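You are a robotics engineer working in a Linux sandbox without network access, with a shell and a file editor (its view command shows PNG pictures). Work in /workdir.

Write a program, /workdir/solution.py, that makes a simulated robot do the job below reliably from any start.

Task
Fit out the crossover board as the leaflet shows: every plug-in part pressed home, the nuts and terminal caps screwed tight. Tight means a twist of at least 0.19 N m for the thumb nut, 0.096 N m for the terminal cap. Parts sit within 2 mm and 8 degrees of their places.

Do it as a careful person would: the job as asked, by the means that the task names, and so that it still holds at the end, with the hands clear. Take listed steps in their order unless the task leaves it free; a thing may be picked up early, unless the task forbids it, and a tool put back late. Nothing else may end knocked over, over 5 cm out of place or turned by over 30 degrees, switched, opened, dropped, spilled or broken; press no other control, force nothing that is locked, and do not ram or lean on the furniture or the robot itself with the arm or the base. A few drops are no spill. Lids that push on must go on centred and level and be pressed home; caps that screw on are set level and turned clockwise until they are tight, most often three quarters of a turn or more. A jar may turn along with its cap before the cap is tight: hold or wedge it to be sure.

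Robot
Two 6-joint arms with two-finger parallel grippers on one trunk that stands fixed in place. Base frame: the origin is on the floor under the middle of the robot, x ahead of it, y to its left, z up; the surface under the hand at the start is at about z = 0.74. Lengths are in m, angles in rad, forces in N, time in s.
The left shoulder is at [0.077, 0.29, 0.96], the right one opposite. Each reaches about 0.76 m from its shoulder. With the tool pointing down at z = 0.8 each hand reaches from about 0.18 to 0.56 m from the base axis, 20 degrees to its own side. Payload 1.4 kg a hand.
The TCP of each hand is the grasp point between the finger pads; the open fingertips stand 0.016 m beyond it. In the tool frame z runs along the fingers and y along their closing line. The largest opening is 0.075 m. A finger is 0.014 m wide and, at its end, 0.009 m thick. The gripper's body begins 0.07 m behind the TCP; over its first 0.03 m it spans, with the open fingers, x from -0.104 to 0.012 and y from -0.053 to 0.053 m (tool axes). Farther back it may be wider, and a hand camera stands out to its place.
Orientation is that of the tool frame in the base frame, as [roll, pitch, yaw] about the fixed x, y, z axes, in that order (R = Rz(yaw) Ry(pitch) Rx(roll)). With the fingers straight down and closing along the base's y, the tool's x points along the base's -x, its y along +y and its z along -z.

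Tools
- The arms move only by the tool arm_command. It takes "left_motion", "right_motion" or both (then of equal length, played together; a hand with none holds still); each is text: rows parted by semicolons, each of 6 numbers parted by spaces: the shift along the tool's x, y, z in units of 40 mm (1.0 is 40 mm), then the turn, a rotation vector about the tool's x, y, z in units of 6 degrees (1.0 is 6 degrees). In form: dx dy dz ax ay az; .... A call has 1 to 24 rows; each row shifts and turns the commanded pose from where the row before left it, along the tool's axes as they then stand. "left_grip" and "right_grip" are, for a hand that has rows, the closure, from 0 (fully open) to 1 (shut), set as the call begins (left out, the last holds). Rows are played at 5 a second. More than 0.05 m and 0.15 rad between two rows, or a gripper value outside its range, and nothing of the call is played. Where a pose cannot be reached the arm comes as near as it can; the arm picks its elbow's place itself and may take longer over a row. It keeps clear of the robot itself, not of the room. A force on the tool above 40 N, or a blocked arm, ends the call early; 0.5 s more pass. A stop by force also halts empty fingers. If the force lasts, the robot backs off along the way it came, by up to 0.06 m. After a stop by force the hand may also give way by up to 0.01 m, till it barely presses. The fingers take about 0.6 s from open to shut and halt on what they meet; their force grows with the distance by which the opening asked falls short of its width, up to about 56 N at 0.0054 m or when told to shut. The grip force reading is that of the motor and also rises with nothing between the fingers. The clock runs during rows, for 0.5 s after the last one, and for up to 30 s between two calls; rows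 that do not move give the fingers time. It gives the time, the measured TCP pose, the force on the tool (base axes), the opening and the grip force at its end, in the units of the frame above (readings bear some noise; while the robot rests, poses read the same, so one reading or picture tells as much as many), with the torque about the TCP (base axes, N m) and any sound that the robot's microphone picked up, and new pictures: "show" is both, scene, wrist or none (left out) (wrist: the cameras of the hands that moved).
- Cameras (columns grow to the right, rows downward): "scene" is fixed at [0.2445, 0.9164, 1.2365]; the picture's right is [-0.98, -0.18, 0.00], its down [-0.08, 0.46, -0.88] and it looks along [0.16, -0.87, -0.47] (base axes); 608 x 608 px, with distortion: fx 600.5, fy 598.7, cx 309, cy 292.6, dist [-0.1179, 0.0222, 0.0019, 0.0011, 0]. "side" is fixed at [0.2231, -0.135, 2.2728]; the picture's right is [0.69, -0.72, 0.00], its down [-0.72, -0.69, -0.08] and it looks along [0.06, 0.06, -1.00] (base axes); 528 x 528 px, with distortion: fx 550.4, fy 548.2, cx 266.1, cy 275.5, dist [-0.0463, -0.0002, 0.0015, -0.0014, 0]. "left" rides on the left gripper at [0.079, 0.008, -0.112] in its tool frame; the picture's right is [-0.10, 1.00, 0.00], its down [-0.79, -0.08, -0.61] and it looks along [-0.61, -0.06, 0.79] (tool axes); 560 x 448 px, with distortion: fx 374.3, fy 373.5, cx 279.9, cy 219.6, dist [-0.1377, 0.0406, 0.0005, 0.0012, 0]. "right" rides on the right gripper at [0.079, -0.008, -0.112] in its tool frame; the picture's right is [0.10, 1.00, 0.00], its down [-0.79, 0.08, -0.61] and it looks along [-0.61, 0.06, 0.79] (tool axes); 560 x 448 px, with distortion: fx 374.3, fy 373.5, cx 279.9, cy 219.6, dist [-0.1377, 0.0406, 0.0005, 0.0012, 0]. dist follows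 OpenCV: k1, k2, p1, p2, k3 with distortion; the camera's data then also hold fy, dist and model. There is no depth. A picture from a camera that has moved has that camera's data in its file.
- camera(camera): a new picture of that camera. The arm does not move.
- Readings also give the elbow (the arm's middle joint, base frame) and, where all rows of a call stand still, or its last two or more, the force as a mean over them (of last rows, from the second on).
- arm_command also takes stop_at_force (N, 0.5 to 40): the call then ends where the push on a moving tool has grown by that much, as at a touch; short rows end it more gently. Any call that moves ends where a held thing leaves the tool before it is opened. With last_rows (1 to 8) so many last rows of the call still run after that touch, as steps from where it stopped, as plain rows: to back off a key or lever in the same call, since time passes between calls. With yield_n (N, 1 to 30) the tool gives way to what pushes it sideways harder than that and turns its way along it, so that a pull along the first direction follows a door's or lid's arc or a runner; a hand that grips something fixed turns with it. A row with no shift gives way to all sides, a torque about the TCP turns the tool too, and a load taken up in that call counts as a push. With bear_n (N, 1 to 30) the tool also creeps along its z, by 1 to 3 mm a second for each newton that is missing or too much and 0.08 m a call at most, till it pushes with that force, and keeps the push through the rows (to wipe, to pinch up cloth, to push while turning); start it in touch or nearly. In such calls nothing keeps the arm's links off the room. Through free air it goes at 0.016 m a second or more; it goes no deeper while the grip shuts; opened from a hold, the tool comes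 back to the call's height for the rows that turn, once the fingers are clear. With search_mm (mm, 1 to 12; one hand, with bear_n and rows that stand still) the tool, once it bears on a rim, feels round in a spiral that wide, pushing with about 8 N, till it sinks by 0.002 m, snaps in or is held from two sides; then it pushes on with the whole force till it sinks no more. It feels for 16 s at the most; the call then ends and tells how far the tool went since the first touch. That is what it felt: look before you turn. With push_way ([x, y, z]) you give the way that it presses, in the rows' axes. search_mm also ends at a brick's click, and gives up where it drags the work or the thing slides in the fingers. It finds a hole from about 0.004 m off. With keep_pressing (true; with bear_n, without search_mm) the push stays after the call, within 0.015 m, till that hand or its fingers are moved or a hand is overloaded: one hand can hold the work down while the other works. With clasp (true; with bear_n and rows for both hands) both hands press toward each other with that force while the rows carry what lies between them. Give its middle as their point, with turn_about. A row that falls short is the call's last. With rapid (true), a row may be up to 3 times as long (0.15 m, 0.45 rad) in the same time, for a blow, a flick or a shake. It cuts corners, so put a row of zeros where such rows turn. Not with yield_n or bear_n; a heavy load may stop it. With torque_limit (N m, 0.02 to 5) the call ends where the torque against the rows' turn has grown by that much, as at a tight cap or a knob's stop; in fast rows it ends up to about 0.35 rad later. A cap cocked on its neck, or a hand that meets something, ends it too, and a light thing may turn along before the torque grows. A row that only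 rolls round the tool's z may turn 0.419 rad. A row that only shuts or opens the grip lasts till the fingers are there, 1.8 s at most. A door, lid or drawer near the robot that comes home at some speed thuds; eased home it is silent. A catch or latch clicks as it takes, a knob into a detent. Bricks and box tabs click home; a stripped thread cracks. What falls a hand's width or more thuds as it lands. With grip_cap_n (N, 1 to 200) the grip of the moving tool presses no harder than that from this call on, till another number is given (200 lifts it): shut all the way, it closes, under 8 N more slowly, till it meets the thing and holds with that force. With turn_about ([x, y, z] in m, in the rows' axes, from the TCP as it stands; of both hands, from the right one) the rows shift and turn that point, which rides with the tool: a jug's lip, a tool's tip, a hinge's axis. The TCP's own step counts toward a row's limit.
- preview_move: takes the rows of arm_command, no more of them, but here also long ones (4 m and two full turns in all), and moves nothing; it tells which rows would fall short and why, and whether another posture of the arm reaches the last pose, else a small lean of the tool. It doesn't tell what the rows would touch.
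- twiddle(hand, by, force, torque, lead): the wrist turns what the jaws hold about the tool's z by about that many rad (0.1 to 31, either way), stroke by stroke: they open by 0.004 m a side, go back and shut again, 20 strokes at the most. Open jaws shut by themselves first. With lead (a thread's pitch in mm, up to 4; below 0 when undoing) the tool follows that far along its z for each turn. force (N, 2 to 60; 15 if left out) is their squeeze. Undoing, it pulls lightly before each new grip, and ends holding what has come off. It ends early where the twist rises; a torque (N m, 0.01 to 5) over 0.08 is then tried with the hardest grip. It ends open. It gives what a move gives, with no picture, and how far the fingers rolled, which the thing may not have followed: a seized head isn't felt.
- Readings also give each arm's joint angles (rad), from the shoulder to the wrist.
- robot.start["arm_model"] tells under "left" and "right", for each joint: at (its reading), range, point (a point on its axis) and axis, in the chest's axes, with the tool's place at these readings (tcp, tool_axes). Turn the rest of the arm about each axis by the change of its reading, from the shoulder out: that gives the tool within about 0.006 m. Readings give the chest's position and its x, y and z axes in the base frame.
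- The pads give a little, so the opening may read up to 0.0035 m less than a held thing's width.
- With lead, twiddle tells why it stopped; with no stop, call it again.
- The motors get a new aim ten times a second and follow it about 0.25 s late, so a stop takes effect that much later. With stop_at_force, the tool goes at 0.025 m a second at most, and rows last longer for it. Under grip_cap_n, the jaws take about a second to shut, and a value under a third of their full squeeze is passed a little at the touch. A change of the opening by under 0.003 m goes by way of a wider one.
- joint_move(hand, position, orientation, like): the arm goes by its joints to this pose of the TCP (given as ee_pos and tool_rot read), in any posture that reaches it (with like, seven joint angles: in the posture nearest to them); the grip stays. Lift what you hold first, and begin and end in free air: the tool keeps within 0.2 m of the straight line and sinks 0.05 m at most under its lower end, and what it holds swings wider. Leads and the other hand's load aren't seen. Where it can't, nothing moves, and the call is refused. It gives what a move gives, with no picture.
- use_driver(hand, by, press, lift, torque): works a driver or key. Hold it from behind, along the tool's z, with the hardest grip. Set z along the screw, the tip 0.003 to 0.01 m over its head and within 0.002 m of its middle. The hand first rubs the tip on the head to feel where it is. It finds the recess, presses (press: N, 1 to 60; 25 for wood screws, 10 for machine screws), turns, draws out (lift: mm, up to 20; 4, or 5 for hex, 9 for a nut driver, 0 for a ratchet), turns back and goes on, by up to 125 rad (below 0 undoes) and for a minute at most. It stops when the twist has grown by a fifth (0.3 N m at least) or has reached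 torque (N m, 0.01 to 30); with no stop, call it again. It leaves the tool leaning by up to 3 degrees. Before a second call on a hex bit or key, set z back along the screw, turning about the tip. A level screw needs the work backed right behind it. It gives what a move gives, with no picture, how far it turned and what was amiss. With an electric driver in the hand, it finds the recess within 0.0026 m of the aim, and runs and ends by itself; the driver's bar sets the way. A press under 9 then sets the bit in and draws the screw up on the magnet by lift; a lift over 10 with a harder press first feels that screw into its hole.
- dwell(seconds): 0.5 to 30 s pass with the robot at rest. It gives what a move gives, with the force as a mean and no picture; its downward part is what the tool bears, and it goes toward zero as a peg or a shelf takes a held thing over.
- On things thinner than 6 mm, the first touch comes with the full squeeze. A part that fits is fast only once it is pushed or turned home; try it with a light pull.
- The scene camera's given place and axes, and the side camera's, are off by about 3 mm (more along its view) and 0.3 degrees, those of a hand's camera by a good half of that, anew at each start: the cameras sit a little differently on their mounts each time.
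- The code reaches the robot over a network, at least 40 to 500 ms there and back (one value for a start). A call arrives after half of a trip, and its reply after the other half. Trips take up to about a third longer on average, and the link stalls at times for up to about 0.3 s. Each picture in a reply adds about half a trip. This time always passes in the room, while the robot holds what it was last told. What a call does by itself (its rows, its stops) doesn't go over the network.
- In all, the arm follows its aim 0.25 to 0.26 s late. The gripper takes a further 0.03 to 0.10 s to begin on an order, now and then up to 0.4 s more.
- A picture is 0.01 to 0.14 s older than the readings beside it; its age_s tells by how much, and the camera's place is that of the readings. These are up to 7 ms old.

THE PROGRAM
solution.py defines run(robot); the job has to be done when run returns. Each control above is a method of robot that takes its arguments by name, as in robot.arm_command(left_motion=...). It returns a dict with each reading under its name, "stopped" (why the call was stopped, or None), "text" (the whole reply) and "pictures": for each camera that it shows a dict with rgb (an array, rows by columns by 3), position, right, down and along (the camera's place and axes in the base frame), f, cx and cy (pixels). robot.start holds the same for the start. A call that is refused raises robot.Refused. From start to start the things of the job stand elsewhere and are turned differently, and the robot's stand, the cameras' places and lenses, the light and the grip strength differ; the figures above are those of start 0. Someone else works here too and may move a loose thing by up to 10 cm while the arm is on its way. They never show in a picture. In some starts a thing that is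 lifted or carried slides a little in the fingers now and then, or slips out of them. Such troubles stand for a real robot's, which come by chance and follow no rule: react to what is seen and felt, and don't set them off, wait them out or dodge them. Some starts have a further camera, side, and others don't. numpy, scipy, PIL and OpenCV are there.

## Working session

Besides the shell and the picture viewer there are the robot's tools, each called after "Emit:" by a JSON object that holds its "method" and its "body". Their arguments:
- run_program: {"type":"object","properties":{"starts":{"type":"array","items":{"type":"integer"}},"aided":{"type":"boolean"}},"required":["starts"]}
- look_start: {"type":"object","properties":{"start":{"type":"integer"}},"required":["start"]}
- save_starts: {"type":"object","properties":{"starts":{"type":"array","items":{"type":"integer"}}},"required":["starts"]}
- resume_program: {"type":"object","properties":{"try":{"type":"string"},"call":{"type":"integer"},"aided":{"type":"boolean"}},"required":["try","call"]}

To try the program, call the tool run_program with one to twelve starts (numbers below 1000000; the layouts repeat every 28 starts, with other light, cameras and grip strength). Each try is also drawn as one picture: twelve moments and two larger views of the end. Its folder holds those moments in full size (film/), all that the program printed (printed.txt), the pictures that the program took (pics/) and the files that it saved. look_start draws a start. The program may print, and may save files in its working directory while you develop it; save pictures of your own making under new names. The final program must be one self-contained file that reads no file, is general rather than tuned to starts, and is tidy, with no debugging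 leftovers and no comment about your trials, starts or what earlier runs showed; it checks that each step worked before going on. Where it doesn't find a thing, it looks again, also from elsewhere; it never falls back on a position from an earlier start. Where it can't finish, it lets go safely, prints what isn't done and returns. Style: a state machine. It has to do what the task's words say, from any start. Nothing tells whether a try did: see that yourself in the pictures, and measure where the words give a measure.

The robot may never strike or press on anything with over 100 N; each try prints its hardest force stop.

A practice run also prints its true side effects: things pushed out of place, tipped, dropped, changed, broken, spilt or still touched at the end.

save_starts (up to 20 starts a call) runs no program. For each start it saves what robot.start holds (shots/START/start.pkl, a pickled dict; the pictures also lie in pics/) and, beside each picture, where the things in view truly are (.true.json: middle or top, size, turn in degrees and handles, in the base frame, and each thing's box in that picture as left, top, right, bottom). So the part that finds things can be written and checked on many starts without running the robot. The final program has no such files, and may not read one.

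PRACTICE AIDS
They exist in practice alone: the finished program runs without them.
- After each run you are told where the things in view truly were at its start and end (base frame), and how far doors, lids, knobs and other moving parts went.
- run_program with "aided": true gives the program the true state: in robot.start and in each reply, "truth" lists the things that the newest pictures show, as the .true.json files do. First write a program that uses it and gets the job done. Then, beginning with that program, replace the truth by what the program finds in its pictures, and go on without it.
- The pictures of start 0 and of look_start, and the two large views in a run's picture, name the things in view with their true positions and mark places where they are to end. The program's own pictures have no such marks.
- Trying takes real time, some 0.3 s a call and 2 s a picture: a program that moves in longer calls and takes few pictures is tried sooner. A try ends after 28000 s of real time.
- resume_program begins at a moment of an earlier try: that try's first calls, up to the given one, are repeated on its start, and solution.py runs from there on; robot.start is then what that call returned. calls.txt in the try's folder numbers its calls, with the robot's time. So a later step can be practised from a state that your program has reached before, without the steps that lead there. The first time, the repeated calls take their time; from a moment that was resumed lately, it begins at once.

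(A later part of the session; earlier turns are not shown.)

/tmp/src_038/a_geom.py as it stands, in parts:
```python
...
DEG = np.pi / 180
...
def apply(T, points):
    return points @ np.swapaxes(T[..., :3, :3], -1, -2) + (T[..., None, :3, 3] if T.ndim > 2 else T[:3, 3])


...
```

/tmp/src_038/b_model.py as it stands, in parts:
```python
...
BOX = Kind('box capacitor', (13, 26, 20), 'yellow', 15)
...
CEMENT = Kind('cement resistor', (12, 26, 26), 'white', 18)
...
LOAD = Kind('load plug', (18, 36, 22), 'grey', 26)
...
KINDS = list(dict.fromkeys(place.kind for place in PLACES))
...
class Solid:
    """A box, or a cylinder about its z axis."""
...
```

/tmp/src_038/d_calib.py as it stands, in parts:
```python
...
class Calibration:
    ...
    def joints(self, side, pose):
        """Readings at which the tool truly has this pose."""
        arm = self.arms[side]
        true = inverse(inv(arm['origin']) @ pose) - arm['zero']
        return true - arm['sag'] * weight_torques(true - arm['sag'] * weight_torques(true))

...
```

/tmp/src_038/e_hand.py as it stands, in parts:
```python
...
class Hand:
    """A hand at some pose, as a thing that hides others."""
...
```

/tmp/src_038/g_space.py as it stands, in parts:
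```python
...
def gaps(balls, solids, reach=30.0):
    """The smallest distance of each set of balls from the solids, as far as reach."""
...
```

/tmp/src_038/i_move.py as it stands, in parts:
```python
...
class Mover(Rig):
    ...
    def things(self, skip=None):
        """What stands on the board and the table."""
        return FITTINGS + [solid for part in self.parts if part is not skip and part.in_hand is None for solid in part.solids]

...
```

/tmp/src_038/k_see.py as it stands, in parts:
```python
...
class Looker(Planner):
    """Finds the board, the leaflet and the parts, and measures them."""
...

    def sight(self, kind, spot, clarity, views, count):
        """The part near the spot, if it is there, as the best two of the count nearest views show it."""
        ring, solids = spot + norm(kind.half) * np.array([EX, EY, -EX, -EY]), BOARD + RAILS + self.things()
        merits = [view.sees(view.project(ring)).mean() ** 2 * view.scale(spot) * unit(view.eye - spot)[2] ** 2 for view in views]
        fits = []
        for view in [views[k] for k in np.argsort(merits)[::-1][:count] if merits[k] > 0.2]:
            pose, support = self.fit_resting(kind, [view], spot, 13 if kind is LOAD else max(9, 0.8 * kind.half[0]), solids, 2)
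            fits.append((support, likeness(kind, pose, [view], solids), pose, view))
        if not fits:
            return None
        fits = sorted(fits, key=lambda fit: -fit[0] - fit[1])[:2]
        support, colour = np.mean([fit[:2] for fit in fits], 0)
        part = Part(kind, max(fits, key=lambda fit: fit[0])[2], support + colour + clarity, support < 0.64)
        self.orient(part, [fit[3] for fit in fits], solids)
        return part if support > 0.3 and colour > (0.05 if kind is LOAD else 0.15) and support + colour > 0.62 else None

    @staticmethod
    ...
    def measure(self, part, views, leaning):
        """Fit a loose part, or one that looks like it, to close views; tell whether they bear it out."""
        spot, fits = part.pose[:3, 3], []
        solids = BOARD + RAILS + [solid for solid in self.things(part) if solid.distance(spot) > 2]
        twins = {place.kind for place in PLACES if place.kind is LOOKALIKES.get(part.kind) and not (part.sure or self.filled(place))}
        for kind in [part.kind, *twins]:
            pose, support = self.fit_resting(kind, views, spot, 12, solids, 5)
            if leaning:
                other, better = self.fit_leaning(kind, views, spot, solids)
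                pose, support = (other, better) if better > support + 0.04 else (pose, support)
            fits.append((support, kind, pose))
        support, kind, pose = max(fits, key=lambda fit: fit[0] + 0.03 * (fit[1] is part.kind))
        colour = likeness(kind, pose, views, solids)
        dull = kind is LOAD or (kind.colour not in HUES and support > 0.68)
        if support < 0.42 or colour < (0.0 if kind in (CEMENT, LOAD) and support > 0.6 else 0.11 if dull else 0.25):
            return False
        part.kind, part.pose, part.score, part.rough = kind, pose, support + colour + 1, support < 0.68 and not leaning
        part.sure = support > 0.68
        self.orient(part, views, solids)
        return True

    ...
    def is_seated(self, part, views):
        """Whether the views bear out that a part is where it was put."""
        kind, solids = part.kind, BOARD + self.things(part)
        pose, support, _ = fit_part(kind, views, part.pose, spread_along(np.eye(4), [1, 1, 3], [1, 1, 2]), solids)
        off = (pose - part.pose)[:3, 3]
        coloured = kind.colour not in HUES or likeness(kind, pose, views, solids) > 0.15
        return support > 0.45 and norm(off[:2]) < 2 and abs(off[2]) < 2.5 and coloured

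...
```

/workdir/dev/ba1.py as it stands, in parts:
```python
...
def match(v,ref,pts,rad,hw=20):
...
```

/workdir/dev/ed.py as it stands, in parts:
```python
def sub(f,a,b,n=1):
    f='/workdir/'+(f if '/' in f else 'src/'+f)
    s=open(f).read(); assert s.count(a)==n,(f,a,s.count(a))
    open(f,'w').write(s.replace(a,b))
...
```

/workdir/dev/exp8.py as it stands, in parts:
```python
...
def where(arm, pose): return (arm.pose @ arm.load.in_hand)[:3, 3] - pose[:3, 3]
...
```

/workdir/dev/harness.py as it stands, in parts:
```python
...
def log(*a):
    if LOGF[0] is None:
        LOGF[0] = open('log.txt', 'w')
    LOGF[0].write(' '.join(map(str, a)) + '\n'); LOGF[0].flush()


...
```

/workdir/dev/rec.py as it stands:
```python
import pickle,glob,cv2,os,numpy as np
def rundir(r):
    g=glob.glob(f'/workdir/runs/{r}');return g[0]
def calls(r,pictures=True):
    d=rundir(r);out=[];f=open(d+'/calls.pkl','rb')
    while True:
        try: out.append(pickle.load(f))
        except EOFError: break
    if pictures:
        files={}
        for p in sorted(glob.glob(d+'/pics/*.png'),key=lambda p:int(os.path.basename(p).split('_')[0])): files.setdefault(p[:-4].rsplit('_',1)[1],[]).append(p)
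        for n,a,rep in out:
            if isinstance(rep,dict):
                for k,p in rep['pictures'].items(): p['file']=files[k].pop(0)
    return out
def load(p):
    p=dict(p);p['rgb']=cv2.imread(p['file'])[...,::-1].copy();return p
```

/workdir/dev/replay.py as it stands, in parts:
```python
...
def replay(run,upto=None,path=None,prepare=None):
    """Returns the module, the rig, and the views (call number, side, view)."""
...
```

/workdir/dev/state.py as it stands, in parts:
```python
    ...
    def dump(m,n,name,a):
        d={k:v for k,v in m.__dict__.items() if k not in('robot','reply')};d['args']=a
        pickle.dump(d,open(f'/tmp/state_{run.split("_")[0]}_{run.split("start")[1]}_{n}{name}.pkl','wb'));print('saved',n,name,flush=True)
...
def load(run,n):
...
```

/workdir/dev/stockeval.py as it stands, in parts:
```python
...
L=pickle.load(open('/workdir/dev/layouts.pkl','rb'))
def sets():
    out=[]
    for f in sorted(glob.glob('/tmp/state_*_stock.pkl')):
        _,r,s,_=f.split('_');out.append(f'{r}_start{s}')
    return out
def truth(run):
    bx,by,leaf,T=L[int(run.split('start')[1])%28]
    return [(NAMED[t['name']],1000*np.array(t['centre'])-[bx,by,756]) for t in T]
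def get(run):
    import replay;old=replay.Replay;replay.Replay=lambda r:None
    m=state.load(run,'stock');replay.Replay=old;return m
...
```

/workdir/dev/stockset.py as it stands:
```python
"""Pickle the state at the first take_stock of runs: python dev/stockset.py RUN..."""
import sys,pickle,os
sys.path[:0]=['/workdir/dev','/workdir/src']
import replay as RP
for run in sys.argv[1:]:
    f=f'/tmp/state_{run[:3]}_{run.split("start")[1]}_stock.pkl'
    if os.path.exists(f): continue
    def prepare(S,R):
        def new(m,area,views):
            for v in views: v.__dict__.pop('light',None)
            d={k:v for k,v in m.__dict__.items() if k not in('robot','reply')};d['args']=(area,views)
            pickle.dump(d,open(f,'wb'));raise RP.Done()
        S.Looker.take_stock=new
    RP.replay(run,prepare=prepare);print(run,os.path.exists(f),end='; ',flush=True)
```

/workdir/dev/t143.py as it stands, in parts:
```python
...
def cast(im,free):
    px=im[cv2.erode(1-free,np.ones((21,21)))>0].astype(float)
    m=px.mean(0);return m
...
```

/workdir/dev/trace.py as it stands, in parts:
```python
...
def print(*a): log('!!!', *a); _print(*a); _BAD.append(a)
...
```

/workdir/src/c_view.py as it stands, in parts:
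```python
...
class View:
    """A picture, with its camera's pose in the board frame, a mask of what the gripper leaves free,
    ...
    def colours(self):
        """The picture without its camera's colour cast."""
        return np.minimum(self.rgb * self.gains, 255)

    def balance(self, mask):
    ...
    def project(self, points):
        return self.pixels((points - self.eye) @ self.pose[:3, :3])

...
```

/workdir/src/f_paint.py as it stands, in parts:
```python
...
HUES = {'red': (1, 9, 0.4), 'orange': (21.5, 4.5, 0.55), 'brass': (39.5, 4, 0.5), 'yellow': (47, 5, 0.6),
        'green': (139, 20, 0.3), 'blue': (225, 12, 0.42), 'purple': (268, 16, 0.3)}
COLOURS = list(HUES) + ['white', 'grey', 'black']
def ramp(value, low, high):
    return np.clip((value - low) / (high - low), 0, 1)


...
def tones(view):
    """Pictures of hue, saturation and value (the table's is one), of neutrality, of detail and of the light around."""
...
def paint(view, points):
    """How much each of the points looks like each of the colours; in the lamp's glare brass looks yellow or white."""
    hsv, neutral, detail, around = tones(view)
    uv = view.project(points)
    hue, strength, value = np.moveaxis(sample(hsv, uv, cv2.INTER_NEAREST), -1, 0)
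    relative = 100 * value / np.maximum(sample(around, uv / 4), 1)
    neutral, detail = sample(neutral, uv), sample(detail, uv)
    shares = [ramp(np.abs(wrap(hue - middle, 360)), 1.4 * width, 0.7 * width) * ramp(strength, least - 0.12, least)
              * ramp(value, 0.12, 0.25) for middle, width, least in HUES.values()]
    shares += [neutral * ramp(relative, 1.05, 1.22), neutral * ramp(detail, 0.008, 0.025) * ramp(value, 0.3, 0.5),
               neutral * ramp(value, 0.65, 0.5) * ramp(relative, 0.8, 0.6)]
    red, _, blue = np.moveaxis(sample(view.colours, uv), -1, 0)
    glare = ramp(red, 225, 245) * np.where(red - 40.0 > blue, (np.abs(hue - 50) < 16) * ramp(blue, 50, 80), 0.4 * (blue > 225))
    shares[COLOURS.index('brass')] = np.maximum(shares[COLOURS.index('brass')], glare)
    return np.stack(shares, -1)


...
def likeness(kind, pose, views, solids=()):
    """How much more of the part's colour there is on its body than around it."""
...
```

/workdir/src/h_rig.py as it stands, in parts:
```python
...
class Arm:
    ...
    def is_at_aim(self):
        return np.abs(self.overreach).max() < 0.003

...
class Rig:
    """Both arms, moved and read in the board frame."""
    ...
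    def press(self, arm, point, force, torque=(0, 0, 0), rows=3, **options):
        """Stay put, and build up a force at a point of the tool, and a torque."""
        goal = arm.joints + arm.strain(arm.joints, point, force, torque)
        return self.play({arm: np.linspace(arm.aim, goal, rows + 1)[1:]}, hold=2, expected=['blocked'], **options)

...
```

```bash
cd /workdir && export OMP_NUM_THREADS=1 OPENBLAS_NUM_THREADS=1; (python dev/stockset.py 039_start140 039_start141 039_start142 039_start143 039_start144 039_start145 > /dev/null 2>&1 & python dev/stockset.py 039_start146 039_start147 039_start148 039_start149 039_start150 >/dev/null 2>&1; wait); cat > dev/t146.py <<'E'
import sys;sys.path[:0]=['/workdir/dev','/workdir/src']
from stockeval import *
rows=[]
for run in sets():
    m=get(run);n=int(run.split('start')[1])%28;P=m.leaflet;Q=L[n][2]
    f=lambda P:np.r_[P[:2,3],np.arctan2(P[1,0],P[0,0])/DEG].round().astype(int).tolist()
    rows.append((n,run,f(P),f(Q)))
for r in sorted(rows): print(*r)
E
python dev/t146.py
```

```text
0 033_start0 [225, 103, -5] [225, 83, -5]
0 036_start112 [233, 103, -5] [225, 83, -5]
0 039_start140 [233, 99, -3] [225, 83, -5]
1 031_start1 [225, -121, 3] [225, -117, 3]
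1 032_start1 [221, -121, 5] [225, -117, 3]
1 036_start113 [221, -117, 2] [225, -117, 3]
1 039_start141 [221, -129, 5] [225, -117, 3]
2 033_start2 [233, 103, -7] [249, 59, -7]
2 036_start114 [237, 107, -10] [249, 59, -7]
2 039_start142 [233, 115, -7] [249, 59, -7]
3 028_start3 [209, -25, 2] [209, -21, 2]
3 033_start3 [213, -17, 3] [209, -21, 2]
3 036_start115 [205, -21, 1] [209, -21, 2]
3 039_start143 [209, -9, 2] [209, -21, 2]
4 031_start4 [233, -41, -7] [277, 3, -5]
4 032_start4 [233, -37, -10] [277, 3, -5]
4 036_start116 [237, -45, -7] [277, 3, -5]
4 037_start116 [237, -45, -7] [277, 3, -5]
4 039_start144 [237, -49, -6] [277, 3, -5]
5 028_start5 [225, -61, -6] [229, -45, -7]
5 033_start5 [221, -53, -8] [229, -45, -7]
5 036_start117 [217, -57, -8] [229, -45, -7]
5 039_start145 [217, -61, -8] [229, -45, -7]
6 028_start6 [219, -3, 1] [217, -1, -2]
6 031_start6 [217, -1, -2] [217, -1, -2]
6 033_start6 [221, -5, -2] [217, -1, -2]
6 036_start118 [217, 3, -2] [217, -1, -2]
6 039_start146 [225, 3, 1] [217, -1, -2]
7 031_start7 [193, 63, -10] [201, 35, -7]
7 032_start7 [193, 59, -8] [201, 35, -7]
7 036_start119 [185, 55, -10] [201, 35, -7]
7 039_start147 [185, 55, -8] [201, 35, -7]
8 028_start8 [197, 3, -2] [197, 35, 1]
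8 033_start8 [197, 3, -1] [197, 35, 1]
8 036_start120 [205, 3, -2] [197, 35, 1]
8 039_start148 [209, 15, -2] [197, 35, 1]
9 033_start9 [236, -45, -2] [241, -37, -1]
9 036_start121 [236, -33, -6] [241, -37, -1]
9 039_start149 [233, -33, -2] [241, -37, -1]
10 031_start10 [228, -17, 5] [233, -45, 5]
10 032_start10 [228, -17, 3] [233, -45, 5]
10 036_start122 [232, -17, 5] [233, -45, 5]
10 037_start122 [232, -17, 5] [233, -45, 5]
10 039_start150 [241, -5, 3] [233, -45, 5]
11 031_start11 [217, 47, -1] [217, 47, 2]
11 034_start11 [217, 55, 1] [217, 47, 2]
11 036_start123 [225, 43, 2] [217, 47, 2]
12 032_start12 [233, -73, 2] [253, -45, 6]
12 037_start124 [233, -77, 3] [253, -45, 6]
13 034_start13 [205, -41, 2] [217, -73, 2]
14 034_start14 [232, 55, -3] [241, 19, -3]
15 032_start15 [237, 91, -10] [253, 39, -8]
16 034_start16 [221, -5, -1] [241, -49, 1]
17 034_start17 [233, -25, 6] [245, -1, 5]
18 034_start18 [213, -93, 1] [229, -129, 2]
18 037_start130 [221, -81, -2] [229, -129, 2]
22 038_start134 [180, -133, -1] [217, -101, 1]
23 028_start23 [141, -9, -10] [153, -45, -8]
23 038_start135 [149, -21, -10] [153, -45, -8]
25 038_start137 [213, 59, 2] [233, 23, 1]
26 028_start26 [228, 91, 14] [245, 119, 15]
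```

```bash
cd /workdir && grep -n -B16 -A7 "^!!!" runs/039_start144/log.txt | cut -c1-150; cat > dev/t147.py <<'E'
import sys;sys.path[:0]=['/workdir/dev','/workdir/src']
from stockeval import *
rows=[]
for run in sets():
    m=get(run)
    for k,c in truth(run): rows.append((round(float(gaps(np.r_[c,0][None],m.backdrop[1:],60))),run,k.name))
print(sorted(rows)[:12])
m=get('039_start140');print([round(float(gaps(np.r_[c,0][None],m.backdrop[1:],60))) for c in np.array([[225.4,34.4,-5.6],[228.7,36.9,-6.2],[244.2,41.2,-3.2],[226,57,-6],[233,3,-5]])])
E
python dev/t147.py
```

```text
344-    touch #549 aim [0.3, 0.6, -0.2] got [0.4, -0.3, -0.1] z 7.6 TRUE [-1.0, 0.9, 2.3] yaw 7 tilt 0 vs 0
345-      press False [-0.0, -0.4, -1.6] z 5.8 TRUE [-0.6, 0.1, 2.1] yaw 8 tilt 0 vs 0
346-    touch #552 aim [-0.6, 1.5, 0.4] got [0.1, -0.2, -0.1] z 7.7 TRUE [-0.7, -0.1, 1.2] yaw 7 tilt 0 vs 0
347-      press False [-0.1, -0.5, -1.7] z 5.6 TRUE [-0.5, 0.2, 2.2] yaw 7 tilt 0 vs 0
348-    touch #555 aim [-1.1, 2.0, 0.8] got [-0.2, 0.2, 0.1] z 6.3 TRUE [-0.4, -0.6, 1.6] yaw 7 tilt 0 vs 0
349-      press False [-0.5, 0.1, -1.5] z 5.5 TRUE [-0.1, -0.4, 2.4] yaw 6 tilt 0 vs 0
350-    touch #558 aim [-1.8, 1.6, -0.3] got [-0.5, 0.4, -0.8] z 6.8 TRUE [-0.2, -0.8, 2.1] yaw 7 tilt 0 vs 0
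351-      press False [-0.2, 0.1, -2.4] z 5.6 TRUE [-0.5, -0.5, 2.3] yaw 6 tilt 0 vs 0
352-    touch #561 aim [0.4, 1.5, 0.2] got [-0.5, 0.9, 0.2] z 7.5 TRUE [-0.2, -0.3, 2.4] yaw 7 tilt 0 vs 0
353-      press False [-0.4, 0.3, -1.3] z 5.5 TRUE [-0.3, 0.4, 2.4] yaw 6 tilt 0 vs 0
354-    touch #564 aim [1.3, 1.0, -0.1] got [0.4, 0.5, 0.1] z 7.4 TRUE [-1.0, 0.2, 1.5] yaw 7 tilt 1 vs 0
355-      press False [0.2, 0.6, -0.9] z 5.7 TRUE [-0.8, 0.1, 2.2] yaw 6 tilt 2 vs 0
356-    touch #567 aim [-1.0, 0.4, 0.2] got [-0.2, 0.6, -0.6] z 5.8 TRUE [-0.4, 0.0, 2.1] yaw 7 tilt 1 vs 0
357-    touch #568 aim [-1.6, -0.1, 0.5] got [0.2, 0.2, 0.1] z 6.7 TRUE [-0.9, 0.4, 2.2] yaw 6 tilt 1 vs 0
358-      press False [0.0, 0.0, -0.6] z 5.5 TRUE [-0.7, 0.6, 2.4] yaw 7 tilt 1 vs 1
359-    touch #571 aim [-2.4, -0.3, 0.5] got [-0.2, 0.3, -0.3] z 5.5 TRUE [-0.5, 0.4, 2.4] yaw 6 tilt 1 vs 1
360:!!! FIT: the can capacitor does not go in
361-#571 t1689 cpu45 RECOVER 
362-#573 t1692 cpu45 EXAMINE 
363-    refit #576 0.81 [0.1, -0.0, -0.1, 0.6, 1.4, 0.0]
364-      hold 0.68   [0.2, -0.1, 0.2, 0.1, 0.2, 0.0] TRUE [-1.7, 0.9, 0.3] yaw 5 tilt 69 vs 69
365-    refit #576 0.74 [-0.3, 0.1, 0.0, 0.3, 0.6, 0.0]
366-      roll (0.68, np.float64(6.5), 'TRUE [-1.3, 0.9, 0.4] yaw 0 tilt 69 vs 69')
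367-    refit #579 0.82 [-0.1, 0.1, -0.3, 0.5, 1.3, 0.0]
--
526-#769 t2097 cpu54 PICK 
527-    pick right closing [-0.0, -0.08, 1.0] z [0.98, -0.18, -0.01] at [-9.8, 2.1, -3.9] down -0.98
528-    refit #770 0.75 [0.0, 0.0, -0.1, -0.3, -0.0, -0.2]
529-    took #781 right [18.0, 32.9] 21.1
530-    refit #782 0.74 [0.3, 0.5, 0.9, 3.5, -0.1, -1.1]
531-      hold 0.45 MOVED UNSTEADY [0.3, 0.5, 0.9, 3.5, -0.1, -1.1] TRUE [-1.0, 0.3, 1.6] yaw -1 tilt 90 vs 90
532-#782 t2122 cpu57 SET_DOWN 
533-    refit #784 0.77 [-0.1, 0.1, 0.1, 0.1, 0.1, 3.9]
534-      hold 0.68   [0.1, 0.1, 0.1, 0.0, -0.0, 0.2] TRUE [-1.3, 0.4, 1.4] yaw -1 tilt 90 vs 90
535-    release right off [-34.7, -118.3, -27.2] tool x [-0.99, 0.01, -0.16] z [0.16, 0.0, -0.99]
536-    laid [-96.7, -223.3, -7.2]
537-#788 t2136 cpu59 LOCATE load plug
538-    measure load plug 2 True [-96.4, -228.9, -9.1] up [0.01, -0.0, 1.0] score 1.03  
539-#790 t2142 cpu59 PICK 
540-    pick right closing [1.0, 0.0, 0.0] z [0.0, 0.0, -1.0] at [0.0, 12.0, 12.0] down -1.0
541-    refit #791 0.69 [2.1, -0.9, -0.1, -0.1, 0.0, -0.8]
542:!!! PICK: the fingers have missed the load plug
543-#797 t2156 cpu60 RECOVER 
544-#800 t2161 cpu60 LOCATE load plug
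545-    measure load plug 2 True [-96.6, -223.9, -5.7] up [-1.0, 0.0, -0.01] score 1.21 rough oriented
546-    measure load plug 3 True [-95.7, -223.8, -6.7] up [-1.0, 0.01, -0.0] score 1.19  oriented
547-#804 t2170 cpu61 PICK 
548-    pick right closing [-0.0, -1.0, -0.0] z [1.0, -0.0, -0.09] at [-9.6, 0.0, 3.8] down -1.0
549-    refit #805 0.77 [0.1, -0.8, 0.1, 0.5, 0.1, -0.0]
[(27, '033_start8', 'power resistor'), (31, '028_start8', 'power resistor'), (31, '036_start123', 'thumb nut'), (34, '034_start16', 'film capacitor'), (34, '037_start124', 'link plug'), (35, '031_start11', 'thumb nut'), (38, '031_start7', 'power resistor'), (38, '032_start12', 'link plug'), (38, '034_start11', 'link plug'), (38, '036_start120', 'power resistor'), (39, '036_start121', 'small coil'), (39, '038_start137', 'tweeter fuse')]
[3, 0, -11, 3, -4]
```

```bash
cd /workdir && export OMP_NUM_THREADS=1 OPENBLAS_NUM_THREADS=1; cat > dev/t148.py <<'E'
import sys;sys.path[:0]=['/workdir/dev','/workdir/src']
import replay as RP,numpy as np
np.set_printoptions(suppress=True,linewidth=200)
def prepare(S,R):
    call=S.Rig.call
    def new(self,tool,**a):
        before={x.side:x.joints for x in self.arms}
        r=call(self,tool,**a)
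        if r['stopped'] and 'blocked' in r['stopped']:
            for x in self.arms:
                if x.side+'_motion' in a and x.side in r['stopped']:
                    print(R.n,x.side,len(a[x.side+'_motion'].split(';')),r['stopped'][:14],'slack',(1000*x.slack).round(),'moved',(1000*(x.joints-before[x.side])).round(),'q',x.joints.round(2),'F',x.force.round(),'T',np.round(r[x.side+'_wrist_torque'],2))
        return r
    S.Rig.call=new
RP.replay(sys.argv[1],prepare=prepare)
E
python dev/t148.py 039_start146 2>&1 | grep -v "^#\|^ " | cut -c1-230 | head -40; grep -c "was blocked" runs/03[6-9]_start*/log.txt | awk -F: '$2>0{printf "%s:%s ", substr($1,6,12),$2}'
```

```text
85 right 18 stopped in row slack [  1.  -7.  -3. -15. -13.  -5.] moved [  338.   -75.     7. -1249.  -213.  -485.] q [ 0.9   0.3   2.22 -0.67 -0.23 -0.02] F [ 0.  0. -1.] T [ 0.02  0.04 -0.02]
EXAMINE: a move was stopped in row 18 (right hand): the arm was blocked; the commanded pose is now the measured one
460 right 2 stopped in row slack [  8.  -2.   4. -10.   9.  14.] moved [ 2. -0.  0.  0.  2.  1.] q [ 0.94  0.35  2.4  -0.97 -0.53 -1.69] F [ 1. -1. -0.] T [-0.01  0.   -0.01]
DECIDE: a move was stopped in row 2 (right hand): the arm was blocked; the commanded pose is now the measured one
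480 right 13 stopped in row slack [  2.   6.   6. -16. -10.  -9.] moved [   40.    52.   265.  -560.  -188. -1184.] q [ 1.1   0.41  2.41 -1.09  0.51 -0.39] F [-0. -0. -0.] T [ 0.01  0.   -0.02]
EXAMINE: a move was stopped in row 13 (right hand): the arm was blocked; the commanded pose is now the measured one
560 right 2 stopped in row slack [ 3. -1.  1.  5.  1.  7.] moved [-1. -1.  0.  9.  0. -0.] q [ 0.84  0.58  2.13 -0.96 -0.01  0.88] F [ 0. -0.  0.] T [0.01 0.   0.03]
561 right 2 stopped in row slack [ 3. -6. -1.  6.  4.  1.] moved [-0.  1. -2.  2. -2. -0.] q [ 0.84  0.58  2.13 -0.96 -0.01  0.87] F [1. 0. 0.] T [-0.03  0.02  0.02]
562 right 2 stopped in row slack [ 2. -6. -2.  8.  2.  1.] moved [ 1. -0. -0.  0.  1.  0.] q [ 0.84  0.58  2.13 -0.96 -0.01  0.87] F [ 0. -0. -1.] T [-0.02 -0.02 -0.02]
564 right 2 stopped in row slack [ 3. -1.  2.  1.  3.  1.] moved [ 0.  0.  0. -2. -1.  0.] q [ 0.84  0.6   2.1  -0.97 -0.01  0.87] F [0. 0. 0.] T [-0.01  0.01 -0.01]
565 right 2 stopped in row slack [ 1.  0.  3. -5.  0.  1.] moved [ 1. -1. -0.  3.  3.  0.] q [ 0.84  0.6   2.1  -0.96 -0.01  0.87] F [-0. -1. -0.] T [ 0.01  0.   -0.05]
566 right 2 stopped in row slack [ 2. -0. -1.  1.  2.  0.] moved [-2.  0.  1. -1. -2. -0.] q [ 0.84  0.6   2.1  -0.96 -0.01  0.87] F [-0. -1.  0.] T [ 0.03 -0.01  0.07]
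568 right 4 stopped in row slack [-10.  -9.   2. -10. -11.  -6.] moved [  1. -84. 110. -13.   3.   3.] q [ 0.84  0.52  2.21 -0.98 -0.01  0.87] F [-0.  0.  0.] T [0.02 0.03 0.  ]
DECIDE: a move was stopped in row 4 (right hand): the arm was blocked; the commanded pose is now the measured one
753 right 7 stopped in row slack [ 6. -6.  0.  7.  9.  5.] moved [ 34. -80.  65.  31.  25.  25.] q [ 1.07  0.42  2.   -0.4   0.65  0.96] F [ 0. -1. -1.] T [-0.01 -0.01 -0.03]
DECIDE: a move was stopped in row 7 (right hand): the arm was blocked; the commanded pose is now the measured one
787 right 2 stopped in row slack [ 3. -4. -2. -1. -1.  4.] moved [-0. -2. -0.  8.  2.  0.] q [ 0.86  0.37  2.41 -1.    0.1   0.95] F [-0. -0. -0.] T [0.01 0.02 0.  ]
788 right 2 stopped in row slack [ 2. -7. -4. 10.  4. -1.] moved [-0. -0.  1.  0. -3.  2.] q [ 0.86  0.37  2.41 -1.    0.1   0.95] F [ 1. -1.  0.] T [0.   0.03 0.01]
792 right 2 stopped in row slack [-1. -6. -4.  4. -3. -1.] moved [ 0. -0. -3.  5. -1. -0.] q [ 0.86  0.45  2.32 -0.98  0.09  0.94] F [ 0.  0. -0.] T [0.01 0.02 0.01]
793 right 2 stopped in row slack [-1. -7. -0.  5. -2. -2.] moved [ 0.  0. -1.  2.  1.  2.] q [ 0.86  0.45  2.32 -0.98  0.09  0.94] F [-1.  0.  1.] T [-0.06  0.    0.01]
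036_start118:10 036_start122:1 037_start122:2 039_start146:20 039_start150:2 
```

```bash
cd /workdir && export OMP_NUM_THREADS=1 OPENBLAS_NUM_THREADS=1; grep -n "is_at_aim" src/*.py; cat > /tmp/e2.py <<'E'
import sys;sys.path.insert(0,'/workdir/dev')
from ed import *
sub('c_view.py','''        """The picture without its camera's colour cast."""
        return np.minimum(self.rgb * self.gains, 255)
''','''        """The picture without its camera's colour cast; what is overexposed stays white."""
        return np.minimum(self.rgb * self.gains, np.where(self.rgb > 250, np.float32(255), np.float32(np.inf)))
''')
sub('h_rig.py',"np.abs(self.overreach).max() < 0.003","np.abs(self.overreach).max() < 0.012")
sub('h_rig.py',"hold=2, expected=['blocked'], **options)","hold=2, expected=['blocked', 'its limit'], **options)")
sub('k_see.py','''    def sight(self, kind''','''    def is_printed(self, pose, support):
        """Whether a poor fit lies so close to the leaflet that it may be one of its pictures."""
        return support < 0.68 and gaps(np.append(pose[:3, 3], 0)[None], self.backdrop[1:]) < 10

    def sight(self, kind''')
sub('k_see.py','''        return part if support > 0.3 and colour > (0.05 if kind is LOAD else 0.15) and support + colour > 0.62 else None
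''','''        likely = support > 0.3 and colour > (0.05 if kind is LOAD else 0.15) and support + colour > 0.62
        return part if likely and not self.is_printed(part.pose, support) else None
''')
sub('k_see.py','''        if support < 0.42 or colour < (0.0 if kind in (CEMENT, LOAD) and support > 0.6 else 0.11 if dull else 0.25):
''','''        least = 0.0 if kind in (CEMENT, LOAD) and support > 0.6 else 0.11 if dull else 0.25
        if support < 0.42 or colour < least or self.is_printed(pose, support):
''')
E
python /tmp/e2.py; cat > dev/t149.py <<'E'
import sys;sys.path[:0]=['/workdir/dev','/workdir/src']
import replay as RP,numpy as np,pickle
out=[]
def prepare(S,R):
    old=S.Looker.is_seated
    def new(self,part,views):
        if R.n>855: out.append((part.kind.name,part.pose,[(v.rgb,v.pose,v.focal,v.centre,v.dist,v.free,v.gains,[(h.pose,h.opening) for h in v.hands]) for v in views],[(s.pose,s.half,s.round) for s in S.BOARD+self.things(part)]))
        return old(self,part,views)
    S.Looker.is_seated=new
RP.replay(sys.argv[1],prepare=prepare);pickle.dump(out,open('/tmp/t149.pkl','wb'))
E
python dev/t149.py 039_start140 >/dev/null 2>&1; cat > dev/t150.py <<'E'
import sys;sys.path[:0]=['/workdir/dev','/workdir/src']
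from n_main import *
import pickle
for name,pose,vs,solids in pickle.load(open('/tmp/t149.pkl','rb')):
    kind=next(k for k in KINDS if k.name==name);res=[]
    for use in (0,1):
        V=[]
        for rgb,p,f,c,d,free,g,h in vs:
            v=View(dict(rgb=rgb,f=f[0],fy=f[1],cx=c[0],cy=c[1],dist=d),p);v.free=free;v.hands=[Hand(*x) for x in h];V.append(v)
            if use: v.gains=g
        res.append(round(likeness(kind,pose,V,[Solid(*s) for s in solids]),2))
    if kind is BOX:
        for v in V: uv=v.project(apply(pose,np.array([0,0,10.]))).astype(int);print('   ',v.rgb[uv[1],uv[0]],v.gains.round(2),tones(v)[0][uv[1],uv[0]].round(2))
    print(name,res)
E
python dev/t150.py
```

```text
src/h_rig.py:132:    def is_at_aim(self):
src/h_rig.py:202:                arrived = 'blocked' in reply['stopped'] and first + 24 >= count and all(arm.is_at_aim for arm in aims)
load plug [np.float64(0.03), np.float64(0.03)]
thumb nut [np.float64(0.93), np.float64(0.92)]
film capacitor [np.float64(0.95), np.float64(0.94)]
power resistor [np.float64(0.85), np.float64(0.84)]
    [255 241  93] [1.1  1.05 1.  ] [57.92  0.64  1.48]
    [255 255 127] [1.09 1.04 1.  ] [59.4   0.5   1.33]
box capacitor [np.float64(0.38), np.float64(0.15)]
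    [252 237 105] [1.09 1.05 1.  ] [56.08  0.58  1.36]
    [255 254 101] [1.09 1.05 1.  ] [57.54  0.61  1.16]
    [255 252 121] [1.1  1.05 1.  ] [59.31  0.5   1.21]
box capacitor [np.float64(0.47), np.float64(0.2)]
large coil [np.float64(0.93), np.float64(0.93)]
cement resistor [np.float64(0.6), np.float64(0.57)]
thumb nut [np.float64(0.96), np.float64(0.96)]
can capacitor [np.float64(0.22), np.float64(0.22)]
film capacitor [np.float64(0.91), np.float64(0.91)]
tweeter fuse [np.float64(0.48), np.float64(0.5)]
medium coil [np.float64(0.74), np.float64(0.75)]
cement resistor [np.float64(0.61), np.float64(0.61)]
thumb nut [np.float64(0.92), np.float64(0.92)]
link plug [np.float64(0.81), np.float64(0.81)]
small coil [np.float64(0.5), np.float64(0.5)]
red terminal cap [np.float64(0.71), np.float64(0.71)]
black terminal cap [np.float64(0.61), np.float64(0.61)]
load plug [np.float64(0.13), np.float64(0.13)]
thumb nut [np.float64(0.9), np.float64(0.9)]
film capacitor [np.float64(0.94), np.float64(0.94)]
power resistor [np.float64(0.91), np.float64(0.91)]
    [222 193  58] [1.08 1.04 1.  ] [46.4   0.76  1.26]
    [243 241 136] [1.1  1.05 1.  ] [52.34  0.47  1.31]
box capacitor [np.float64(0.53), np.float64(0.49)]
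large coil [np.float64(0.88), np.float64(0.89)]
cement resistor [np.float64(0.25), np.float64(0.24)]
thumb nut [np.float64(0.95), np.float64(0.95)]
can capacitor [np.float64(0.31), np.float64(0.31)]
film capacitor [np.float64(0.91), np.float64(0.91)]
tweeter fuse [np.float64(0.35), np.float64(0.35)]
medium coil [np.float64(0.78), np.float64(0.78)]
cement resistor [np.float64(0.69), np.float64(0.69)]
thumb nut [np.float64(0.89), np.float64(0.89)]
link plug [np.float64(0.81), np.float64(0.81)]
small coil [np.float64(0.64), np.float64(0.64)]
red terminal cap [np.float64(0.67), np.float64(0.67)]
black terminal cap [np.float64(0.67), np.float64(0.67)]
load plug [np.float64(0.1), np.float64(0.1)]
```

```bash
cd /workdir && export OMP_NUM_THREADS=1 OPENBLAS_NUM_THREADS=1; cat > /tmp/e3.py <<'E'
import sys;sys.path.insert(0,'/workdir/dev')
from ed import *
sub('c_view.py','''        return np.minimum(self.rgb * self.gains, np.where(self.rgb > 250, np.float32(255), np.float32(np.inf)))
''','''        colours = self.rgb * self.gains
        colours[colours.min(-1) > 250] = colours.max(-1)[colours.min(-1) > 250, None].clip(0, 275)
        return colours
''')
sub('f_paint.py','''    glare = ramp(red, 225, 245) * np.where(red - 40.0 > blue, (np.abs(hue - 50) < 16) * ramp(blue, 50, 80), 0.4 * (blue > 225))
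    shares[COLOURS.index('brass')] = np.maximum(shares[COLOURS.index('brass')], glare)
''','''    glare = ramp(red, 225, 245) * np.where(red - 40.0 > blue, (np.abs(hue - 52) < 18) * ramp(blue, 50, 80), 0.4 * (blue > 225))
    for colour, share in (('brass', glare), ('yellow', glare * (hue > 47) * (strength > 0.4))):
        shares[COLOURS.index(colour)] = np.maximum(shares[COLOURS.index(colour)], share)
''')
sub('f_paint.py',"in the lamp's glare brass looks yellow or white.","in the lamp's glare brass and yellow look alike.")
sub('c_view.py','''        colours[colours.min(-1) > 250] = colours.max(-1)[colours.min(-1) > 250, None].clip(0, 275)
''','''        colours[colours.min(-1) > 254] = 255 * self.gains.mean()
''')
E
python /tmp/e3.py; python dev/t150.py | grep -A0 "box\|can\|nut" | tr '\n' ';'; (python dev/stockeval.py 0 > /tmp/after0.txt 2>&1 &  python dev/stockeval.py 1 > /tmp/after1.txt 2>&1; wait); echo; cat /tmp/after0.txt /tmp/after1.txt | wc -l;  cat /tmp/after0.txt /tmp/after1.txt | sort | grep -v "\[\]" | cut -c1-250
```

```text
thumb nut [np.float64(0.93), np.float64(0.92)];--;box capacitor [np.float64(0.92), np.float64(0.9)];--;box capacitor [np.float64(0.88), np.float64(0.88)];--;thumb nut [np.float64(0.96), np.float64(0.96)];can capacitor [np.float64(0.22), np.float64(0.22)];--;thumb nut [np.float64(0.92), np.float64(0.92)];--;thumb nut [np.float64(0.9), np.float64(0.9)];--;box capacitor [np.float64(0.92), np.float64(0.92)];--;thumb nut [np.float64(0.95), np.float64(0.95)];can capacitor [np.float64(0.31), np.float64(0.31)];--;thumb nut [np.float64(0.89), np.float64(0.89)];
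61
028_start5 18 cpu 7 medium 2.33 spare 1.28 ['cement resistor as load plug', 'load plug as cement resistor']
028_start6 17 cpu 7 medium 2.3 spare 1.45 ['MISS small coil [ 306. -270.]']
031_start6 17 cpu 8 medium 2.18 spare 1.32 ['MISS small coil [ 306. -270.]']
036_start119 18 cpu 8 medium 2.29 spare 1.77 ['MISS load plug [ -2. 491.]', 'FALSE load plug [322. 247.] 1.31']
036_start122 17 cpu 9 medium 2.11 spare 0.00 ['MISS cement resistor [ 10. 165.]']
037_start122 18 cpu 8 medium 2.4 spare 1.40 ['cement resistor as load plug', 'load plug as cement resistor']
037_start130 18 cpu 8 medium 1.22 spare 1.06 ['medium coil as cement resistor', 'MISS cement resistor [131. 395.]', 'FALSE medium coil [124. 380.] 1.22']
038_start135 18 cpu 7 medium 2.32 spare 1.34 ['MISS cement resistor [-101.  171.]', 'FALSE cement resistor [-127.   65.] 1.52']
039_start140 18 cpu 8 medium 2.41 spare 1.09 ['MISS load plug [-46. 172.]', 'FALSE load plug [223.  68.] 1.19']
039_start148 18 cpu 9 medium 2.14 spare 1.24 ['cement resistor as load plug', 'MISS load plug [ 23. 533.]', 'FALSE cement resistor [-132.  589.] 1.73']
```

```bash
cd /workdir && python - <<'E'
import re,glob,numpy as np
from collections import defaultdict
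d=defaultdict(list)
for f in sorted(glob.glob('runs/03[4-9]_start*/log.txt')):
    for l in open(f):
        m=re.match(r'    seen (.{6}) (True|False) (\d) ([\d.-]+) ([\d.-]+) (.*)',l)
        if m:
            d[m[1]].append((float(m[4]),float(m[5])))
            if m[2]=='False': print(f[5:-8],l.strip()[:120])
for k,v in d.items():
    v=np.array(v);print(k,len(v),'support',np.percentile(v[:,0],[0,2,50]).round(2),'colour',np.percentile(v[:,1],[0,2,50]).round(2))
E
```

```text
035_start24 seen large  False 1 0.55 0.84 [1.4, -1.7, -0.8] h 0.0 TRUE [-1.1, 0.2, 0.4] yaw 1 tilt 0 vs 0
035_start24 seen tweete False 2 0.5 0.08 [0.0, -0.2, -0.5] h 0.0 TRUE [-0.2, 0.1, 0.9] yaw -0 tilt 0 vs 0
036_start115 seen power  False 2 0.0 0.0 [0.0, 0.0, 0.0] h 0.0 TRUE [-0.3, 0.2, 1.0] yaw 0 tilt 0 vs 0
036_start116 seen thumb  False 1 0.32 0.55 [0.2, 0.8, 0.0] h 6.9 TRUE [-9.1, 3.0, -1.6] yaw -13 tilt 49 vs 0
036_start116 seen thumb  False 3 0.34 0.46 [-1.3, -0.1, 2.1] h 6.9 TRUE [-8.7, 2.7, -1.7] yaw -13 tilt 49 vs 0
036_start116 seen thumb  False 1 0.0 0.0 [0.0, 0.0, 0.0] h 7.0 TRUE [-0.7, 0.7, -0.8] yaw -44 tilt 0 vs 0
036_start116 seen thumb  False 3 0.0 0.0 [0.0, 0.0, 0.0] h 7.0 TRUE [-0.6, 0.8, -0.7] yaw -44 tilt 0 vs 0
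036_start116 seen thumb  False 2 0.0 0.65 [0.0, 0.0, 0.0] h 5.4 TRUE [-1.2, 0.7, 1.0] yaw -43 tilt 0 vs 3
036_start116 seen thumb  False 3 0.0 0.77 [0.0, 0.0, 0.0] h 5.4 TRUE [-1.2, 0.7, 1.1] yaw -43 tilt 0 vs 3
036_start116 seen thumb  False 2 0.0 0.65 [0.0, 0.0, 0.0] h 5.8 TRUE [-0.8, 0.8, 0.7] yaw -37 tilt 0 vs 0
036_start116 seen thumb  False 3 0.0 0.78 [0.0, 0.0, 0.0] h 5.8 TRUE [-0.9, 0.8, 0.8] yaw -37 tilt 0 vs 0
036_start116 seen thumb  False 2 0.0 0.67 [0.0, 0.0, 0.0] h 5.5 TRUE [-0.9, 0.9, 1.0] yaw 40 tilt 0 vs 2
036_start116 seen thumb  False 3 0.0 0.76 [0.0, 0.0, 0.0] h 5.5 TRUE [-0.9, 0.9, 1.0] yaw 40 tilt 0 vs 2
036_start116 seen thumb  False 2 0.0 0.72 [0.0, 0.0, 0.0] h 5.6 TRUE [-1.0, 0.7, 0.9] yaw -47 tilt 0 vs 2
036_start116 seen thumb  False 3 0.0 0.77 [0.0, 0.0, 0.0] h 5.6 TRUE [-1.0, 0.7, 0.9] yaw -47 tilt 0 vs 2
036_start116 seen thumb  False 2 0.0 0.68 [0.0, 0.0, 0.0] h 5.6 TRUE [-1.1, 0.4, 1.0] yaw 85 tilt 0 vs 4
036_start116 seen thumb  False 3 0.0 0.78 [0.0, 0.0, 0.0] h 5.6 TRUE [-1.1, 0.4, 1.0] yaw 85 tilt 0 vs 4
037_start124 seen red te False 1 0.45 0.82 [0.2, -0.0, 1.9] h 3.3
037_start130 seen medium False 1 0.42 0.34 [0.1, -0.3, 1.3] h 0.0 TRUE [1.1, 0.7, 0.9] yaw -2 tilt 0 vs 0
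038_start134 seen can ca False 1 0.86 0.08 [0.0, -0.1, -0.4] h 0.0 TRUE [0.3, -0.1, 0.7] yaw 0 tilt 1 vs 0
038_start134 seen link p False 1 0.7 0.0 [0.4, -0.2, -0.4] h 0.0 TRUE [0.3, -0.0, 0.7] yaw 0 tilt 1 vs 0
038_start134 seen link p False 3 0.83 0.0 [0.1, -0.4, -0.0] h 0.0 TRUE [0.3, -0.0, 0.7] yaw 0 tilt 1 vs 0
039_start140 seen box ca False 2 0.79 0.13 [0.0, 0.2, -0.2] h 0.0 TRUE [-0.4, -0.2, 1.1] yaw -0 tilt 1 vs 0
039_start140 seen box ca False 3 0.83 0.15 [0.0, 0.2, -0.6] h 0.0 TRUE [-0.4, -0.2, 1.1] yaw -0 tilt 1 vs 0
039_start141 seen can ca False 1 0.8 0.04 [0.1, 0.7, 0.5] h 0.0 TRUE [0.1, 0.2, 1.0] yaw 0 tilt 1 vs 0
039_start141 seen power  False 2 0.0 0.0 [0.0, 0.0, 0.0] h 0.0 TRUE [0.1, 0.2, 0.9] yaw 0 tilt 1 vs 0
large  122 support [0.55 0.66 0.75] colour [0.03 0.55 0.9 ]
small  121 support [0.48 0.62 0.73] colour [0.2  0.28 0.51]
thumb  579 support [0.   0.18 0.78] colour [0.   0.46 0.89]
red te 182 support [0.45 0.67 0.75] colour [0.64 0.65 0.74]
black  180 support [0.6  0.66 0.77] colour [0.35 0.48 0.67]
film c 240 support [0.57 0.65 0.76] colour [0.74 0.82 0.93]
box ca 121 support [0.6  0.63 0.77] colour [0.13 0.26 0.84]
can ca 122 support [0.6  0.7  0.86] colour [0.04 0.15 0.37]
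link p 121 support [0.58 0.63 0.77] colour [0.   0.36 0.79]
cement 239 support [0.63 0.66 0.77] colour [-0.11 -0.04  0.22]
power  121 support [0.   0.58 0.76] colour [0.   0.36 0.86]
tweete 120 support [0.5  0.6  0.74] colour [0.08 0.31 0.91]
load p 119 support [0.62 0.64 0.77] colour [-0.09 -0.06  0.15]
medium 119 support [0.42 0.63 0.76] colour [-0.08  0.01  0.38]
```

```bash
cd /workdir && cat > /tmp/e4.py <<'E'
import sys;sys.path.insert(0,'/workdir/dev')
from ed import *
sub('k_see.py',"self.backdrop[1:]) < 10","self.backdrop[1:]) < 14")
sub('k_see.py',"coloured = kind.colour not in HUES or likeness(kind, pose, views, solids) > 0.15","coloured = kind.colour not in HUES or support > 0.75 or likeness(kind, pose, views, solids) > 0.15")
E
python /tmp/e4.py; grep -n "is_seated" -A12 dev/trace.py | head -30; python dev/build.py dev/harness.py dev/trace.py
```

```text
92:_wrap(Looker, 'is_seated', _seen)
93-def _hover(m, o, n, arm, view, solids): m.learned = o
94-_wrap(Rig, 'learn', _hover)
95-_wrap(Fitter, 'find_way_in', before=lambda m, arm, place, pose: log('    hover', arm.side, 'learned', m.learned, 'trim', _r(show(arm.trim)), 'tool z', _r(arm.pose[:3, 2], 2)))
96-def show(T): v = untwist(T); return np.r_[v[:3], v[3:] / DEG]
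97-_print = print
98-_BAD = []
99-def print(*a): log('!!!', *a); _print(*a); _BAD.append(a)
100-_jstep = Job.step
101-def _limited(j, state):
102-    if (len(_BAD) > 11 or j.rig.robot.count > 1400) and state is not State.FINISH:
103-        log('ABORT'); _print('ABORT'); return State.END
104-    return _jstep(j, state)
3127 lines
```

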